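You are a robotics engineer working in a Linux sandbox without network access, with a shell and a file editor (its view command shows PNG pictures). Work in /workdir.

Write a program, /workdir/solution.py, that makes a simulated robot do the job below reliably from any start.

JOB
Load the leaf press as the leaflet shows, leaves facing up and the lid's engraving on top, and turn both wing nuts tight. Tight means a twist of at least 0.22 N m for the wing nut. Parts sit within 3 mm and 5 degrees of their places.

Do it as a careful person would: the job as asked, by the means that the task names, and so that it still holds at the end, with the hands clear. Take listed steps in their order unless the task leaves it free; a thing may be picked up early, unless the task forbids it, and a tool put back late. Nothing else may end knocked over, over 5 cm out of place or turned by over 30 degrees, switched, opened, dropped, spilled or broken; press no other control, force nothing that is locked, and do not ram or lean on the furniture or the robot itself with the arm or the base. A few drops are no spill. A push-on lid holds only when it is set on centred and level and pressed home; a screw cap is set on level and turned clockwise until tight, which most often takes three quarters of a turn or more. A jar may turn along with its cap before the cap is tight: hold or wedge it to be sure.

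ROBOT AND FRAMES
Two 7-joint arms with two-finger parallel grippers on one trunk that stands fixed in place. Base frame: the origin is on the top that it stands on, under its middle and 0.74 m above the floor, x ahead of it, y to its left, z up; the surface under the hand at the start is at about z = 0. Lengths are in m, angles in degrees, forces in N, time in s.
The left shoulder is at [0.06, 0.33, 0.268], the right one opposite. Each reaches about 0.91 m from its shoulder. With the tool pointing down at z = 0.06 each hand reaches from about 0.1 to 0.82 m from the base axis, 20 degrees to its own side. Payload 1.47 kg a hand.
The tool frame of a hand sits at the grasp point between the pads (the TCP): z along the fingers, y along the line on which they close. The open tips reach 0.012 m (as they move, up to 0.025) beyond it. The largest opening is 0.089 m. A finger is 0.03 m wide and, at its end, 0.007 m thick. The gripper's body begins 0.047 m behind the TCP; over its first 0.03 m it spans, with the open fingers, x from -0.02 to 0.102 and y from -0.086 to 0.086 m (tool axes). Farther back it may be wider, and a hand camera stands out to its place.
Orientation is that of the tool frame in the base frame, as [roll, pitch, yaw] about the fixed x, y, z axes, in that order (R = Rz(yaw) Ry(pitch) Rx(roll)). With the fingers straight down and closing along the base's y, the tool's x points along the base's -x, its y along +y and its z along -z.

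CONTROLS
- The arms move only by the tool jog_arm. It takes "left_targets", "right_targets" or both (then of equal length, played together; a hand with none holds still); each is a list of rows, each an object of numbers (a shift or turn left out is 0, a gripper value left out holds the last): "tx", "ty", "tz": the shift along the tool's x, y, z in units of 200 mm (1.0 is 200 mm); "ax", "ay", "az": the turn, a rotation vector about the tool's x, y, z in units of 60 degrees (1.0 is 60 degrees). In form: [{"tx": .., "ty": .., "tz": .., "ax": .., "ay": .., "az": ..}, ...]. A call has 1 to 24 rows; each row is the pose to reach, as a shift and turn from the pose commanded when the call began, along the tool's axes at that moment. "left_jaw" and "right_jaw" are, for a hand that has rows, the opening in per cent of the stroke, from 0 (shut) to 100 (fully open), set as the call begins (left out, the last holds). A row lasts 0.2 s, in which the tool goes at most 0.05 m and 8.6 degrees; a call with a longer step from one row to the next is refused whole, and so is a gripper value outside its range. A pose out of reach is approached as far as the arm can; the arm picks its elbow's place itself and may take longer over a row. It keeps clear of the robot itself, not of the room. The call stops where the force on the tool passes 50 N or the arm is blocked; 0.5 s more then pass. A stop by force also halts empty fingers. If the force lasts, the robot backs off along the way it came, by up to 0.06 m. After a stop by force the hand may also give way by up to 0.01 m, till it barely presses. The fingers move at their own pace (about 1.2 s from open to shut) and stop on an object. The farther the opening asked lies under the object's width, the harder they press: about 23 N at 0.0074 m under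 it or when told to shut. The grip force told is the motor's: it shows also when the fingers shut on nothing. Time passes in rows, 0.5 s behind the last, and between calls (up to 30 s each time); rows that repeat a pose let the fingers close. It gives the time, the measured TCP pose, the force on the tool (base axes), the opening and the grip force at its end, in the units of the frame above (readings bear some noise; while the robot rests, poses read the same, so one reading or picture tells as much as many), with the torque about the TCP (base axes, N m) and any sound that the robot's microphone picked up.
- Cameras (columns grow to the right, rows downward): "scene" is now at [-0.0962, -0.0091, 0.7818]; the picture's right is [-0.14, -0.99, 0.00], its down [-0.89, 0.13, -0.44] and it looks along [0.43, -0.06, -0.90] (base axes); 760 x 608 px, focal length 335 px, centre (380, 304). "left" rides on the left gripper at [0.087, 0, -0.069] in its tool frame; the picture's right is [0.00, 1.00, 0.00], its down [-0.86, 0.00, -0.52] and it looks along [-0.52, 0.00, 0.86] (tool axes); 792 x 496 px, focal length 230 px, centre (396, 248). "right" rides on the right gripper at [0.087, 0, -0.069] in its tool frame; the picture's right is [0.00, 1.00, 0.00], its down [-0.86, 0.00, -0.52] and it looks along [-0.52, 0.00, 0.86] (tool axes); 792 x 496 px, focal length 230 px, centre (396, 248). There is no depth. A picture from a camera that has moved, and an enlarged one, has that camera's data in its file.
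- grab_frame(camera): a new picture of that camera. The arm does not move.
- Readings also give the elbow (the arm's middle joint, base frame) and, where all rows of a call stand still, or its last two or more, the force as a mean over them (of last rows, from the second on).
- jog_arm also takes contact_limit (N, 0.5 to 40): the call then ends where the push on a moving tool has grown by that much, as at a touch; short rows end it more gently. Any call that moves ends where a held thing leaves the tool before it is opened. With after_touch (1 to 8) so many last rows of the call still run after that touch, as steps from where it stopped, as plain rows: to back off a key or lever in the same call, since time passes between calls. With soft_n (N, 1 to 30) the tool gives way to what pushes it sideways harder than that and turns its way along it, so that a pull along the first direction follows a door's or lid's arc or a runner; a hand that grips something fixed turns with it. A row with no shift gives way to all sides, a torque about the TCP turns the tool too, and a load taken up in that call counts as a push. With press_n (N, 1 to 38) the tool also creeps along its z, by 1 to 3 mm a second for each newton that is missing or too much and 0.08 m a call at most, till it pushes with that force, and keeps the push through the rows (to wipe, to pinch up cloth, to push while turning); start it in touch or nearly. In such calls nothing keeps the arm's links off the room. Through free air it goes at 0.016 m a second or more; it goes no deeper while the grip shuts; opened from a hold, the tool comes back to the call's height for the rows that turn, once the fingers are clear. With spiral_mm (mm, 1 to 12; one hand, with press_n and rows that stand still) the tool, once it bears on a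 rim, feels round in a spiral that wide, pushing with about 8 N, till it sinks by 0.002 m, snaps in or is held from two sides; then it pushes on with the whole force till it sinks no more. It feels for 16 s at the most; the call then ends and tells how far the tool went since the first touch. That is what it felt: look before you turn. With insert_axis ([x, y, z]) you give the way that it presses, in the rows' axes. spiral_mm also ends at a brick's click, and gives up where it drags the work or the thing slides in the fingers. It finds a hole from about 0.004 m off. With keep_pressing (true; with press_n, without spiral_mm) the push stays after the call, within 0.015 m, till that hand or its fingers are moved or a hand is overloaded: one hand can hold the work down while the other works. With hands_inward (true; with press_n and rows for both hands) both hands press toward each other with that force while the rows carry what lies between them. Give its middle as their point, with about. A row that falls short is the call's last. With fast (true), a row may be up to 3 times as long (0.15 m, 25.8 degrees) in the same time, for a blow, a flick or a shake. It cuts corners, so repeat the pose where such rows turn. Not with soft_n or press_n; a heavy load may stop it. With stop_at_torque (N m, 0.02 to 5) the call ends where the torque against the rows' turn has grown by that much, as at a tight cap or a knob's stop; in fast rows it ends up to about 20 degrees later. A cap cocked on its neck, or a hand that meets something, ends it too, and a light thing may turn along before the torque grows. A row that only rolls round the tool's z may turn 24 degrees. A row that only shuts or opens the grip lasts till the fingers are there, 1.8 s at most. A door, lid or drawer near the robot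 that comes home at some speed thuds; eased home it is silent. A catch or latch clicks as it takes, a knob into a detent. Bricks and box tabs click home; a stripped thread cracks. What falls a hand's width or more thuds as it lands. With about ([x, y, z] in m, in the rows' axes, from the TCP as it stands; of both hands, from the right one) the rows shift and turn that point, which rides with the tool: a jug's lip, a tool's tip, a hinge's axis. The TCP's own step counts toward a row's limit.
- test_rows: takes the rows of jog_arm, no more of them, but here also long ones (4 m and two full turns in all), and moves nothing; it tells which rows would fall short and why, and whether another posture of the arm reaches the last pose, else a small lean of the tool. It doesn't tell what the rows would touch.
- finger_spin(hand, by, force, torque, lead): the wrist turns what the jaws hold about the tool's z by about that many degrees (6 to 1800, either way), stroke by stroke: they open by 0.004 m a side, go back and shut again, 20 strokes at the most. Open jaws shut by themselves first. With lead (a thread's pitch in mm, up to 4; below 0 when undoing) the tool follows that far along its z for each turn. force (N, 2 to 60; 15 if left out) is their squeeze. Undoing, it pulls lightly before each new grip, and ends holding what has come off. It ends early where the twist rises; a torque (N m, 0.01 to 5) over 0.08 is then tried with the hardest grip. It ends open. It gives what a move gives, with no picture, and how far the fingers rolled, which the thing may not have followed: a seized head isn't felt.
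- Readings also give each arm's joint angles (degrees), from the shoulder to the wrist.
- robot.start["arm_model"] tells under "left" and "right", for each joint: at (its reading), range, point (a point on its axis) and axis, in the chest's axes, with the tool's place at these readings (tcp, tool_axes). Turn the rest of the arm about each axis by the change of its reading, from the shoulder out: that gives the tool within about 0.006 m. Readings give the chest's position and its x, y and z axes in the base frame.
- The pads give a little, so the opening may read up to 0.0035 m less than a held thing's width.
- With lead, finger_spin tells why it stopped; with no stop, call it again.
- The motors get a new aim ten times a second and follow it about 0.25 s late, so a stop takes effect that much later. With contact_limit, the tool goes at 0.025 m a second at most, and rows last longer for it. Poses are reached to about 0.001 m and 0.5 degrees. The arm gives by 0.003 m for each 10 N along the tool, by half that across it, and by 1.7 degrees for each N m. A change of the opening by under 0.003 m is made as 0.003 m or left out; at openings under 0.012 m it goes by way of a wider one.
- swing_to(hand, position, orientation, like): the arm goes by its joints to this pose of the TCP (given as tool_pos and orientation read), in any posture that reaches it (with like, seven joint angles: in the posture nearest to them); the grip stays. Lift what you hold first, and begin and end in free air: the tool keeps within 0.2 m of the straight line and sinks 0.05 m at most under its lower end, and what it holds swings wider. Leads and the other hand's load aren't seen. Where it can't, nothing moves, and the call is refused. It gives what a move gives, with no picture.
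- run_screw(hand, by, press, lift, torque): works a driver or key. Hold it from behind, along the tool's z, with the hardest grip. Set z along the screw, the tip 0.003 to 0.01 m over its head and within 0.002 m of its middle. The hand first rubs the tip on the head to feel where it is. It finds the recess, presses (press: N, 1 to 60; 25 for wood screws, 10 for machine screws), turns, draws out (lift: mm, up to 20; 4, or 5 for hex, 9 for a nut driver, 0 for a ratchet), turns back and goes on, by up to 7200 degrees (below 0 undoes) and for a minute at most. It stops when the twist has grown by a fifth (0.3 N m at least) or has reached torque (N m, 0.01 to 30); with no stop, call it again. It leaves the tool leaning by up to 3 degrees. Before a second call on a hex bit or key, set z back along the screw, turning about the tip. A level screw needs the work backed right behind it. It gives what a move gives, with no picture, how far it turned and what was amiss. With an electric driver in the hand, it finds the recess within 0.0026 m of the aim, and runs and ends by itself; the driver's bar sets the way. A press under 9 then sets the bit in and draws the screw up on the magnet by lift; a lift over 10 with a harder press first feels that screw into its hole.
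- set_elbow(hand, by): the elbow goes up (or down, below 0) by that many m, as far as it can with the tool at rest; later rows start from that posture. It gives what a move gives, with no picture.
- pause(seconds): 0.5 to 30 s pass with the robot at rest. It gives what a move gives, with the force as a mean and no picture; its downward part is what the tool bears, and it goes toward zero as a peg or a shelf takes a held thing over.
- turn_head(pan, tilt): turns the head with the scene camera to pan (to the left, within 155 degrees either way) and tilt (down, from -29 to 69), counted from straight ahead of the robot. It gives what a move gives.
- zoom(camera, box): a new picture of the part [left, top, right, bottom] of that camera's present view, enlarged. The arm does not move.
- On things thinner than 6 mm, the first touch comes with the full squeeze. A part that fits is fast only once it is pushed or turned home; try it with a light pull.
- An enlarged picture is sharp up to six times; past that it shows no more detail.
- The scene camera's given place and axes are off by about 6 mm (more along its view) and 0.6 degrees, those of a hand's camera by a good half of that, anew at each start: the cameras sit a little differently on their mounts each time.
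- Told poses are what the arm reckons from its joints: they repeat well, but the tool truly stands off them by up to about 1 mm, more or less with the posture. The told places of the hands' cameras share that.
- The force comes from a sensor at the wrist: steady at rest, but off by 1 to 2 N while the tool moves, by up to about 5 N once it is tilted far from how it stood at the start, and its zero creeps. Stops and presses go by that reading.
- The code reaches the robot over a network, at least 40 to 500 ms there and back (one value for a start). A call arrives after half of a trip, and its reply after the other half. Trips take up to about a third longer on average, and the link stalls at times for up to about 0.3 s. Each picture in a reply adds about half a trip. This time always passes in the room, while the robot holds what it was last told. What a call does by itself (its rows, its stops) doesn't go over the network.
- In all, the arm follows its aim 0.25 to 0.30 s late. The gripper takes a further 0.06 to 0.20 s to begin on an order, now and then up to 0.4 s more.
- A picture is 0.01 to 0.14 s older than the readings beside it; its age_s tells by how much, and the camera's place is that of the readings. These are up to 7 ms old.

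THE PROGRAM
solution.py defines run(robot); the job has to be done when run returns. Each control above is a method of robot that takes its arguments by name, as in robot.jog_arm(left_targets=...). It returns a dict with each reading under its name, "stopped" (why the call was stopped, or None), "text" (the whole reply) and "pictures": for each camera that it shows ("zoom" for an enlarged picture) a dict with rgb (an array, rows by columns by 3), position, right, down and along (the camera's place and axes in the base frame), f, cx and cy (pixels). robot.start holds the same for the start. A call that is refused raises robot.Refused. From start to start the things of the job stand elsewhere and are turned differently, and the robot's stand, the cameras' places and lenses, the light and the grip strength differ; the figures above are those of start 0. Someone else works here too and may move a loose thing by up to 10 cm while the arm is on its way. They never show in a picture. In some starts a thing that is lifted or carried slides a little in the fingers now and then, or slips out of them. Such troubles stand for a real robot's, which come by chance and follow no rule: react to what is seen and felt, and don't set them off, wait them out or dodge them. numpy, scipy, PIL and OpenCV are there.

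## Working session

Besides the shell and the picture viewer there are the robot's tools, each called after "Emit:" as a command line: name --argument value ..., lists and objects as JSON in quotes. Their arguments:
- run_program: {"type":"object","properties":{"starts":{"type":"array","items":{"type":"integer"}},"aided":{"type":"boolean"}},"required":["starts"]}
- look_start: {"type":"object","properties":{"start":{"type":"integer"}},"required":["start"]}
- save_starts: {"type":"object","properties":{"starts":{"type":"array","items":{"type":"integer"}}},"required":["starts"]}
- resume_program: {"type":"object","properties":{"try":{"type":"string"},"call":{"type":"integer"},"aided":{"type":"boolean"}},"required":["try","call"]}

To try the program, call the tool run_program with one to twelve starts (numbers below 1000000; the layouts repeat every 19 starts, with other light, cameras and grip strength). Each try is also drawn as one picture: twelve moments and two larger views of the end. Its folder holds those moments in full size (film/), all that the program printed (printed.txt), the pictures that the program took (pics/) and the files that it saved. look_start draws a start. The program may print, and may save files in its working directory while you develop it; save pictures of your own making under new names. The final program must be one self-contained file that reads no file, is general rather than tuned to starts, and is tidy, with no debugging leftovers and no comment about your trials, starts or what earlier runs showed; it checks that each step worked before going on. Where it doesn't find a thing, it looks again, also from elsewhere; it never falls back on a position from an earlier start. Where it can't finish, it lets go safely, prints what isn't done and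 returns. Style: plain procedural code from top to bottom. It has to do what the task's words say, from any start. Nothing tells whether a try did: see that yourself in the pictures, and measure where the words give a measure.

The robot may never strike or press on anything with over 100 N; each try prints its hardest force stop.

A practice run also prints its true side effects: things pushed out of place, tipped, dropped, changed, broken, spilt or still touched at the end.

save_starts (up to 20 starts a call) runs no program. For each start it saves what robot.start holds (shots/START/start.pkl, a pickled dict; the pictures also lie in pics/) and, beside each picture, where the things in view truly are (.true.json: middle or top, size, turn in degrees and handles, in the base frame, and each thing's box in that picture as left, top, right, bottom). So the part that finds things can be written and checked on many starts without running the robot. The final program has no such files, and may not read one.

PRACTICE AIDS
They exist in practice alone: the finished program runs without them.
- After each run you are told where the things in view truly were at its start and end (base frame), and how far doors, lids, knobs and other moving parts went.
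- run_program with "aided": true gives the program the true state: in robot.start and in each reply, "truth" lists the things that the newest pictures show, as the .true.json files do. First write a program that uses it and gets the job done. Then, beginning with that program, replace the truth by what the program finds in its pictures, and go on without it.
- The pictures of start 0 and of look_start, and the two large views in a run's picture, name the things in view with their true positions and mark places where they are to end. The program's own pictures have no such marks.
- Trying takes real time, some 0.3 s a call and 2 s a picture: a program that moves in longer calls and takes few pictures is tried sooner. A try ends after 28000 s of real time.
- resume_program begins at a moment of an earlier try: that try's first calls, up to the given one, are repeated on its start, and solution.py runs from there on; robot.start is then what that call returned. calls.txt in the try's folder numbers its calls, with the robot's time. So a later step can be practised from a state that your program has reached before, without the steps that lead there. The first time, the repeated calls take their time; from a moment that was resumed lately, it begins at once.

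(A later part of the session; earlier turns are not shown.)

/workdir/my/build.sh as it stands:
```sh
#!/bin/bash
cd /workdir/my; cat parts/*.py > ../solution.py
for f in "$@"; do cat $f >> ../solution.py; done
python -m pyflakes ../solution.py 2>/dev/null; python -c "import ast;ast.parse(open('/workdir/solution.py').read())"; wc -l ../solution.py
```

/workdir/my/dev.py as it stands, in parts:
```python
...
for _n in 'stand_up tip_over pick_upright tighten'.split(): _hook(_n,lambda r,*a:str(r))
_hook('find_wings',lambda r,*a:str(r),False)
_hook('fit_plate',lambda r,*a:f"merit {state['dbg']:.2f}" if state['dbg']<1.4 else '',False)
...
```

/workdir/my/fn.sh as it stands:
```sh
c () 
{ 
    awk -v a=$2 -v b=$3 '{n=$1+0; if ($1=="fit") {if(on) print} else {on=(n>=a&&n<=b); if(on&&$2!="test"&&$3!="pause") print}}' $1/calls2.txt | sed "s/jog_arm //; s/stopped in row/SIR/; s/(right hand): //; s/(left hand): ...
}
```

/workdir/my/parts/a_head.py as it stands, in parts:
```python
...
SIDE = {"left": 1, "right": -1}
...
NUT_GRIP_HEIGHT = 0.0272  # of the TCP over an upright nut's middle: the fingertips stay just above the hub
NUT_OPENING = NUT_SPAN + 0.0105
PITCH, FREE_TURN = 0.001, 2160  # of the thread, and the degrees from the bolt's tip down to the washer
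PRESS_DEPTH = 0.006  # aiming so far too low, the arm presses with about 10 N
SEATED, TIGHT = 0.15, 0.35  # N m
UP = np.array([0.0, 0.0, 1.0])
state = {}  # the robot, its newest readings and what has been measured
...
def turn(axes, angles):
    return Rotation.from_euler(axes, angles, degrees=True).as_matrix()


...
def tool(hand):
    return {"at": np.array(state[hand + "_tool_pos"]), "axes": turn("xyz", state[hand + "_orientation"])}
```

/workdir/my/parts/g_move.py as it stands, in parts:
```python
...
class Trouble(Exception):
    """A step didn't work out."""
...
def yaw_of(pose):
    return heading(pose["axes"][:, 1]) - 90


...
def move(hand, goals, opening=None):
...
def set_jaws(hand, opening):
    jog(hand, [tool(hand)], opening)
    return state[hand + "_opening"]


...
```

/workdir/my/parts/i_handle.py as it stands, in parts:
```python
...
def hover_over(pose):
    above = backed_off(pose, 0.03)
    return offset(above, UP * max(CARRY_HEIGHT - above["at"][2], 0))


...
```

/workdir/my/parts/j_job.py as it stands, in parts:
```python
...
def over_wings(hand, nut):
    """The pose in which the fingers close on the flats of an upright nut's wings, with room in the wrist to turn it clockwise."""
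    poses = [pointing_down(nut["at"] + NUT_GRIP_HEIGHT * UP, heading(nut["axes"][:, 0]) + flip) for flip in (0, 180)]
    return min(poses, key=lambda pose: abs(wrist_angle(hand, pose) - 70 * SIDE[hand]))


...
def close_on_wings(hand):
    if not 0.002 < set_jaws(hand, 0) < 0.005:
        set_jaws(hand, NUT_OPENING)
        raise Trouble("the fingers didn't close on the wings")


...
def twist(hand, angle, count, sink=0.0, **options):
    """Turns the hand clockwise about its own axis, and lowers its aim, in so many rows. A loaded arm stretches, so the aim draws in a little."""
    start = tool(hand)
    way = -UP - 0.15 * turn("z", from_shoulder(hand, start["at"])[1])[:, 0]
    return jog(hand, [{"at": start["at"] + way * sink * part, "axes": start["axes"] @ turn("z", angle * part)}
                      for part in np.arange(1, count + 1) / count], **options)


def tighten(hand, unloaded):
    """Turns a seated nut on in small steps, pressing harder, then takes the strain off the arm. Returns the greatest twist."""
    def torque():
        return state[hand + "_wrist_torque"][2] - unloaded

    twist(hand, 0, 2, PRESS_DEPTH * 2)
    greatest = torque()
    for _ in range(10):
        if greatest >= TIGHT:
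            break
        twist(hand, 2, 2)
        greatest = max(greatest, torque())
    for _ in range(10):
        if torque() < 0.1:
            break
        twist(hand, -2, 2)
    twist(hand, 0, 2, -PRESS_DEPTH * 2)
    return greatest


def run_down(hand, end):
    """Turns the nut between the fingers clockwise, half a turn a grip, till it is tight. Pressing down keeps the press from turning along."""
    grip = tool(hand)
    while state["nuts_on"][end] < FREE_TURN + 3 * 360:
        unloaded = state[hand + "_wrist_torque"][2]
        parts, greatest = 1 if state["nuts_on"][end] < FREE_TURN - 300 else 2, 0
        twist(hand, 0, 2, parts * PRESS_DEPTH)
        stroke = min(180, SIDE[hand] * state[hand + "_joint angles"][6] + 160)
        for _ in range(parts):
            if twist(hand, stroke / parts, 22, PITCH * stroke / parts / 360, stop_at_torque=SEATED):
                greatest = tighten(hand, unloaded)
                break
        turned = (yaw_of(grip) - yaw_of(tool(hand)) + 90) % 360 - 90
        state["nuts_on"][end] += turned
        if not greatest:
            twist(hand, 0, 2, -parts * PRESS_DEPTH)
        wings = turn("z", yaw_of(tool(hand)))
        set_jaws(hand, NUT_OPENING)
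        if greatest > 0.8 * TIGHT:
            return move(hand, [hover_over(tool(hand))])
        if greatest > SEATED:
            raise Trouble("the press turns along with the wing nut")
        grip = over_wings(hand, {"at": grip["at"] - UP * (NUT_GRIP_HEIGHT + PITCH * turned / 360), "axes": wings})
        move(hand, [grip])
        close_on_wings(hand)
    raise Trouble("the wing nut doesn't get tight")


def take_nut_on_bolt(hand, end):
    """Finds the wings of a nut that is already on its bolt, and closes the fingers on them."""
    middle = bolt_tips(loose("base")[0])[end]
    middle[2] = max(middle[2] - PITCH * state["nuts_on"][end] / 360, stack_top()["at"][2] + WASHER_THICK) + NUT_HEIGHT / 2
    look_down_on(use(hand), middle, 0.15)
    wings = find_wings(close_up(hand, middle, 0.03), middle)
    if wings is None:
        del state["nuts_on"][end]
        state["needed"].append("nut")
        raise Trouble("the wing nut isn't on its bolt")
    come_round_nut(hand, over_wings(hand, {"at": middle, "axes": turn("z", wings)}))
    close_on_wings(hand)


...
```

```bash
cd /workdir/runs; cut -c1-150 020_start0/trace.txt | grep -v "fit_nut\|find_bolt"; . ../my/fn.sh; for n in $(grep "> tighten" 020_start0/trace.txt | awk '{print $1}'); do c 020_start0 $((n-2)) $((n+9)) | sed 's/ J\[.*\]//'; echo; done
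```

```text
 532    0.0 > load_nut 0
 536  779.0   = support 0.00
 536  779.0   = support 0.50
 536  779.0   = support 0.90
 536  779.0   = support 1.00
 536  779.0   = support 0.90
 536  779.0   = support 1.00
 536  779.0   = support 0.90
 536  779.0   = support 1.00
 538  779.0   = examine l base [ 347.5 -110.5   24. ] yaw 90.6 lean 0.0 | err [-0.5 -0.5] yaw -0.4 tilt 0 z [0.009, 0.073]
 538  779.0   > fetch_nut left
 550  791.0     = examine l nut [269.  -56.5  14.3] yaw -23.0 lean 117.0 | err [-1.   0.5] yaw 1.0 tilt 117 z [0.004, 0.025]
 550  791.0     > stand_up nut
 556  806.3       = pick l nut [-9.5 -0.  20.8] yaw 67 lean 0 o 0.0356 g 22.7
 566  827.5     = stand_up True
 578  838.5     = examine l nut [ 338.7 -117.8   72.5] yaw 41.0 lean 0.0 | err [-0.3  0.2] yaw -0.0 tilt 0 z [0.063, 0.082]
 578  838.5     > pick_upright left nut
 586  852.1     = pick_upright True
 586  852.1   > start_nut left 0
 603  879.5   > run_down left 0
 678 1052.5     STOP stopped in row 10 (left hand): the torque grew by the amount asked; the commanded pose is now the measured one
 678 1052.5     > tighten left
 683 1057.7     = tighten 0.4
 685 1060.6 > load_nut 1
 689 1064.5   = support 0.00
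 689 1064.5   = support 0.50
 689 1064.5   = support 1.00
 689 1064.5   = support 1.00
 689 1064.5   = support 1.00
 689 1064.5   = support 1.00
 689 1064.5   = support 1.00
 689 1064.5   = support 1.00
 690 1064.5   = examine l base [ 354.4 -111.9   24. ] yaw 86.1 lean 0.0 | err [-0.6  0.1] yaw 0.1 tilt 0 z [0.009, 0.073]
 690 1064.5   > fetch_nut left
 702 1077.0     = examine l nut [127.7 -39.6   6.6] yaw 6.2 lean 90.0 | err [-0.3  0.4] yaw -0.8 tilt 90 z [0.0, 0.014]
 702 1077.0     > tip_over left nut
 708 1090.4     = tip_over True
 720 1101.4     = examine l nut [127.5 -42.5   5.3] yaw 6.8 lean 117.0 | err [-0.5  0.5] yaw -0.2 tilt 117 z [-0.005, 0.016]
 720 1101.4     > stand_up nut
 726 1115.1       = pick l nut [-9.5  0.  20.4] yaw -263 lean 0 o 0.0356 g 22.9
 736 1135.5     = stand_up True
 748 1146.3     = examine l nut [ 344.2 -119.1   72.5] yaw 42.8 lean 0.0 | err [ 0.2 -0.1] yaw -0.2 tilt 0 z [0.063, 0.082]
 748 1146.3     > pick_upright left nut
 756 1159.4     = pick_upright True
 756 1159.4   > start_nut left 1
 771 1182.0   > run_down left 1
 846 1360.9     STOP stopped in row 10 (left hand): the torque grew by the amount asked; the commanded pose is now the measured one
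 846 1360.9     > tighten left
 852 1367.1     = tighten 0.6499999999999999
 854 1370.0 > recover
 857 1377.0 > load_nut 0
 861 1383.4   = support 0.00
 861 1383.4   = support 0.00
 861 1383.4   = support 1.00
 861 1383.4   = support 1.00
 861 1383.4   = support 1.00
 861 1383.4   = support 1.00
 861 1383.4   = support 1.00
 861 1383.4   = support 1.00
 861 1383.4   = examine l base [ 347.8 -111.5   24. ] yaw 80.7 lean 0.0 | err [-0.2 -0.5] yaw -0.3 tilt 0 z [0.009, 0.073]
 861 1383.4   > take_nut_on_bolt left 0
 865 1387.8     = find_wings 172
 869 1395.9   > run_down left 0
 871 1397.9     STOP stopped in row 2 (left hand): the torque grew by the amount asked; the commanded pose is now the measured one
 871 1397.9     > tighten left
 876 1403.2     = tighten 0.35000000000000003
 878 1405.9 > load_nut 1
 882 1409.7   = support 0.50
 882 1409.7   = support 0.40
 882 1409.7   = support 0.85
 882 1409.7   = support 1.00
 882 1409.7   = support 0.85
 882 1409.7   = support 1.00
 882 1409.7   = support 0.85
 882 1409.7   = support 1.00
 882 1409.7   = examine l base [ 352.6 -114.2   24. ] yaw 76.6 lean 0.0 | err [-0.4 -1.2] yaw -0.4 tilt 0 z [0.009, 0.073]
 882 1409.7   > take_nut_on_bolt left 1
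 886 1413.9     = find_wings 2
 890 1422.4   > run_down left 1
 892 1424.4     STOP stopped in row 2 (left hand): the torque grew by the amount asked; the commanded pose is now the measured one
 892 1424.4     > tighten left
 897 1429.8     = tighten 0.43
 902 1439.8 END real 1773 cpu 13
676 1049.1 left n1 {'left_jaw': 0} [348.3,-180.5,105.3] [-179.9,-0.2,29.9] F[0.1,-0.3,0.6] T-0.01 o0.0031 g20.4  
677 1050.1 left n2 {} [348.5,-181.0,104.6] [179.8,-0.3,30.0] F[-3.6,7.6,18.6] T-0.01 o0.0031 g20.8  
678 1052.5 left n22 {'stop_at_torque': 0.15} [349.9,-180.4,104.7] [179.6,-0.5,-0.6] F[0.3,0.8,0.8] T-0.13 o0.0031 g20.1 SIR 10 the torque grew by the 
679 1053.6 left n2 {} [349.6,-180.5,103.7] [179.3,-0.8,-0.5] F[-1.5,7.3,19.6] T-0.05 o0.0031 g20.7  
680 1054.6 left n2 {} [349.7,-180.9,103.4] [179.4,-0.8,-2.3] F[-2.0,6.6,18.1] T0.07 o0.0031 g20.5  
681 1055.6 left n2 {} [349.9,-181.2,103.4] [179.2,-0.7,-3.5] F[-1.5,4.4,17.2] T0.39 o0.0036 g20.3  
682 1056.7 left n2 {} [350.0,-181.4,103.3] [179.0,-0.7,-2.4] F[-1.1,4.4,17.3] T-0.04 o0.0031 g20.5  
683 1057.7 left n2 {} [349.9,-181.6,103.9] [179.4,-0.7,-2.4] F[2.0,-0.5,1.5] T-0.06 o0.0031 g19.9  
684 1059.4 left n1 {'left_jaw': 51} [348.7,-181.5,103.8] [179.4,-0.4,-2.5] F[-0.4,0.1,0.8] T-0.01 o0.046 g0.0  
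685 1060.6 left n3 {} [348.6,-180.3,133.8] [179.4,-0.4,-2.5] F[-0.2,-0.1,0.4] T-0.01 o0.046 g0.0  
687 1063.2 left n9 {} [320.4,-86.7,224.5] [-179.7,-0.1,-44.6] F[-0.1,-0.3,0.8] T0.0 o0.046 g0.1  

844 1357.4 left n1 {'left_jaw': 0} [358.6,-41.3,104.8] [-179.9,0.1,38.8] F[-1.0,1.2,0.1] T-0.07 o0.0031 g20.9  
845 1358.5 left n2 {} [359.1,-41.5,102.7] [179.8,0.0,38.8] F[-5.0,6.2,18.6] T-0.03 o0.0031 g20.4  
846 1360.9 left n22 {'stop_at_torque': 0.15} [358.7,-41.8,100.7] [-179.8,-0.1,7.6] F[-1.1,0.7,0.0] T-0.15 o0.0031 g20.5 SIR 10 the torque grew by the
847 1361.9 left n2 {} [359.5,-42.1,99.5] [-179.9,-0.5,7.7] F[-5.4,6.1,18.5] T-0.05 o0.0031 g20.0  
848 1363.0 left n2 {} [359.7,-42.3,99.4] [-180.0,-0.5,6.3] F[-4.6,6.5,19.5] T0.14 o0.0031 g20.7  
849 1364.0 left n2 {} [360.0,-42.5,99.4] [179.9,-0.5,5.1] F[-4.4,5.4,18.6] T0.58 o0.0039 g20.5  
850 1365.0 left n2 {} [360.2,-42.6,99.6] [179.9,-0.6,6.0] F[-3.9,4.7,19.1] T0.08 o0.0031 g20.2  
851 1366.1 left n2 {} [360.4,-42.6,99.6] [179.7,-0.6,7.6] F[-2.3,3.8,18.0] T-0.05 o0.0031 g20.5  
852 1367.1 left n2 {} [359.3,-42.2,101.0] [180.0,-0.2,7.8] F[0.4,-0.6,0.0] T0.06 o0.0031 g20.5  
853 1368.8 left n1 {'left_jaw': 51} [359.2,-42.0,101.8] [-179.9,-0.2,7.8] F[-0.2,-0.2,0.3] T-0.01 o0.046 g0.2  
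854 1370.0 left n3 {} [359.5,-42.0,131.6] [-179.9,-0.2,7.8] F[0.2,-0.3,0.1] T-0.01 o0.046 g0.0  
855 1371.2 left n3 {} [358.8,-42.1,149.6] [-179.9,-0.2,7.8] F[0.0,-0.3,0.1] T-0.01 o0.046 g0.0  

869 1395.9 left n1 {'left_jaw': 0} [336.2,-180.6,104.3] [-179.8,0.1,-8.0] F[0.2,0.8,0.0] T0.04 o0.0031 g20.5  
870 1397.0 left n2 {} [336.4,-181.0,103.4] [179.8,-0.2,-7.9] F[-2.6,8.0,18.1] T0.0 o0.0031 g20.4  
871 1397.9 left n22 {'stop_at_torque': 0.15} [337.7,-180.5,103.5] [179.8,-0.5,-9.6] F[0.5,1.9,2.4] T-0.07 o0.0031 g20.6 SIR 2 the torque grew by the a
872 1399.0 left n2 {} [337.7,-180.7,102.5] [179.6,-0.9,-9.5] F[-1.4,7.1,19.3] T-0.04 o0.0031 g20.5  
873 1400.0 left n2 {} [337.8,-181.0,102.2] [179.3,-0.9,-11.1] F[-0.9,6.4,18.0] T0.03 o0.0031 g20.1  
874 1401.0 left n2 {} [337.9,-181.2,102.2] [179.2,-0.9,-12.7] F[-1.5,4.9,17.3] T0.39 o0.0036 g20.4  
875 1402.1 left n2 {} [337.8,-181.7,102.2] [179.3,-0.9,-11.8] F[-0.6,5.1,17.0] T-0.03 o0.0031 g20.0  
876 1403.2 left n2 {} [336.5,-181.3,102.8] [179.6,-0.7,-12.0] F[0.7,0.9,1.1] T-0.23 o0.0031 g20.5  
877 1404.7 left n1 {'left_jaw': 51} [336.5,-181.3,102.8] [179.6,-0.7,-11.4] F[0.4,-0.2,0.2] T-0.01 o0.046 g0.0  
878 1405.9 left n3 {} [336.6,-180.8,133.0] [179.6,-0.7,-11.4] F[0.3,-0.2,0.2] T-0.01 o0.046 g0.0  
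880 1408.3 left n8 {} [320.4,-87.0,224.0] [179.9,-0.1,-45.1] F[0.2,-0.1,-0.1] T-0.01 o0.046 g0.0  

890 1422.4 left n1 {'left_jaw': 0} [369.2,-45.5,103.7] [-179.9,-0.1,2.3] F[1.2,0.4,0.0] T0.08 o0.0031 g20.1  
891 1423.5 left n2 {} [369.6,-45.8,102.1] [-180.0,-0.4,2.2] F[-2.3,5.9,19.0] T0.02 o0.0031 g20.6  
892 1424.4 left n22 {'stop_at_torque': 0.15} [368.5,-45.7,100.1] [180.0,0.0,-0.1] F[-0.6,-0.1,-0.2] T-0.17 o0.0031 g20.4 SIR 2 the torque grew by the
893 1425.5 left n2 {} [369.9,-45.9,99.3] [179.9,-0.4,0.2] F[-5.0,5.5,17.9] T-0.06 o0.0031 g20.4  
894 1426.5 left n2 {} [370.1,-46.1,99.3] [179.8,-0.5,-1.3] F[-5.0,5.5,17.9] T0.09 o0.0031 g20.1  
895 1427.5 left n2 {} [370.4,-46.2,99.3] [179.8,-0.5,-2.4] F[-3.5,2.7,15.8] T0.51 o0.0036 g20.5  
896 1428.6 left n2 {} [370.4,-46.5,99.4] [179.6,-0.6,-1.7] F[-3.0,3.1,15.5] T0.1 o0.0031 g20.0  
897 1429.8 left n2 {} [369.6,-45.6,101.4] [-180.0,-0.4,-1.7] F[0.2,0.7,0.0] T0.01 o0.0031 g20.3  
898 1431.2 left n1 {'left_jaw': 51} [369.8,-46.1,101.7] [-180.0,-0.4,-1.7] F[0.2,0.0,-0.2] T-0.02 o0.046 g0.1  
899 1432.5 left n3 {} [369.8,-45.8,131.6] [-180.0,-0.4,-1.7] F[0.2,-0.1,-0.2] T-0.01 o0.046 g0.0  
900 1433.7 left n3 {} [369.4,-46.1,150.2] [-180.0,-0.4,-1.7] F[0.3,-0.5,0.0] T-0.01 o0.046 g0.1  
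901 1438.6 left n21 {} [299.3,420.3,339.6] [179.8,-0.2,-89.6] F[0.4,0.0,-0.2] T-0.01 o0.046 g0.1  
```

```bash
cd /workdir/my; cat > sub.py <<'E'
def sub(p,a,b):
    p='/workdir/my/parts/'+p; s=open(p).read(); assert s.count(a)==1,(p,a,s.count(a)); open(p,'w').write(s.replace(a,b))
E
python - <<'E'
from sub import sub
s=open('parts/j_job.py').read()
a=s.index('def tighten'); b=s.index('def run_down')
sub('j_job.py',s[a:b],'''def tighten(hand, unloaded):
    """Presses on a seated nut, turns it on in small steps and tells whether the twist grew to that of a tight one."""
    twist(hand, 0, 2, 2 * PRESS_DEPTH)
    for _ in range(15):
        twist(hand, 1.2, 2)
        tight = state[hand + "_wrist_torque"][2] - unloaded >= TIGHT
        if tight:
            break
    twist(hand, 0, 2, -2 * PRESS_DEPTH)
    return tight


''')
s=open('parts/j_job.py').read()
a=s.index('def run_down'); b=s.index('def take_nut_on_bolt')
sub('j_job.py',s[a:b],'''def run_down(hand, end):
    """Turns the nut between the fingers clockwise, half a turn a grip, till it is tight. Pressing down keeps the press from turning along."""
    grip, unloaded = tool(hand), state[hand + "_wrist_torque"][2]
    while state["nuts_on"][end] < FREE_TURN + 3 * 360:
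        parts = 1 if state["nuts_on"][end] < FREE_TURN - 300 else 2
        stroke = min(180, SIDE[hand] * state[hand + "_joint angles"][6] + 160)
        twist(hand, 0, 2, PRESS_DEPTH)
        seated = any(twist(hand, stroke / parts, 11 * parts, stop_at_torque=SEATED) for _ in range(parts))
        if seated:
            tight = tighten(hand, unloaded)
        else:
            twist(hand, 0, 2, -PRESS_DEPTH)
        turned = (yaw_of(grip) - yaw_of(tool(hand)) + 90) % 360 - 90
        state["nuts_on"][end] += turned
        set_jaws(hand, NUT_OPENING)
        unloaded = state[hand + "_wrist_torque"][2]
        if seated and tight:
            move(hand, [hover_over(tool(hand))])
            if state["nuts_on"][end] < FREE_TURN - 360:
                raise Trouble("the wing nut jams before it is down")
            return
        grip = over_wings(hand, {"at": grip["at"] - UP * (NUT_GRIP_HEIGHT + PITCH * turned / 360), "axes": turn("z", yaw_of(tool(hand)))})
        move(hand, [grip])
        close_on_wings(hand)
    raise Trouble("the wing nut doesn't get tight")


''')
E
sed -i "/^_hook('support'/d" dev.py; sed -i "s/^_hook('find_wings'/_hook('run_down',lambda r,*a:str(state['nuts_on']),False)\n_hook('find_wings'/" dev.py; ./build.sh dev.py
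```

```text
1774 ../solution.py
```

```bash
cd /workdir/my; python - <<'E'
from sub import sub
sub('j_job.py','''        twist(hand, 0, 2, PRESS_DEPTH)
        seated''','''        twist(hand, 0, 2, parts * PRESS_DEPTH)
        seated''')
sub('j_job.py','''            twist(hand, 0, 2, -PRESS_DEPTH)
''','''            twist(hand, 0, 2, -parts * PRESS_DEPTH)
''')
E
./build.sh dev.py; rm -rf parts_020; cp -r parts parts_020
```

```text
1774 ../solution.py
```

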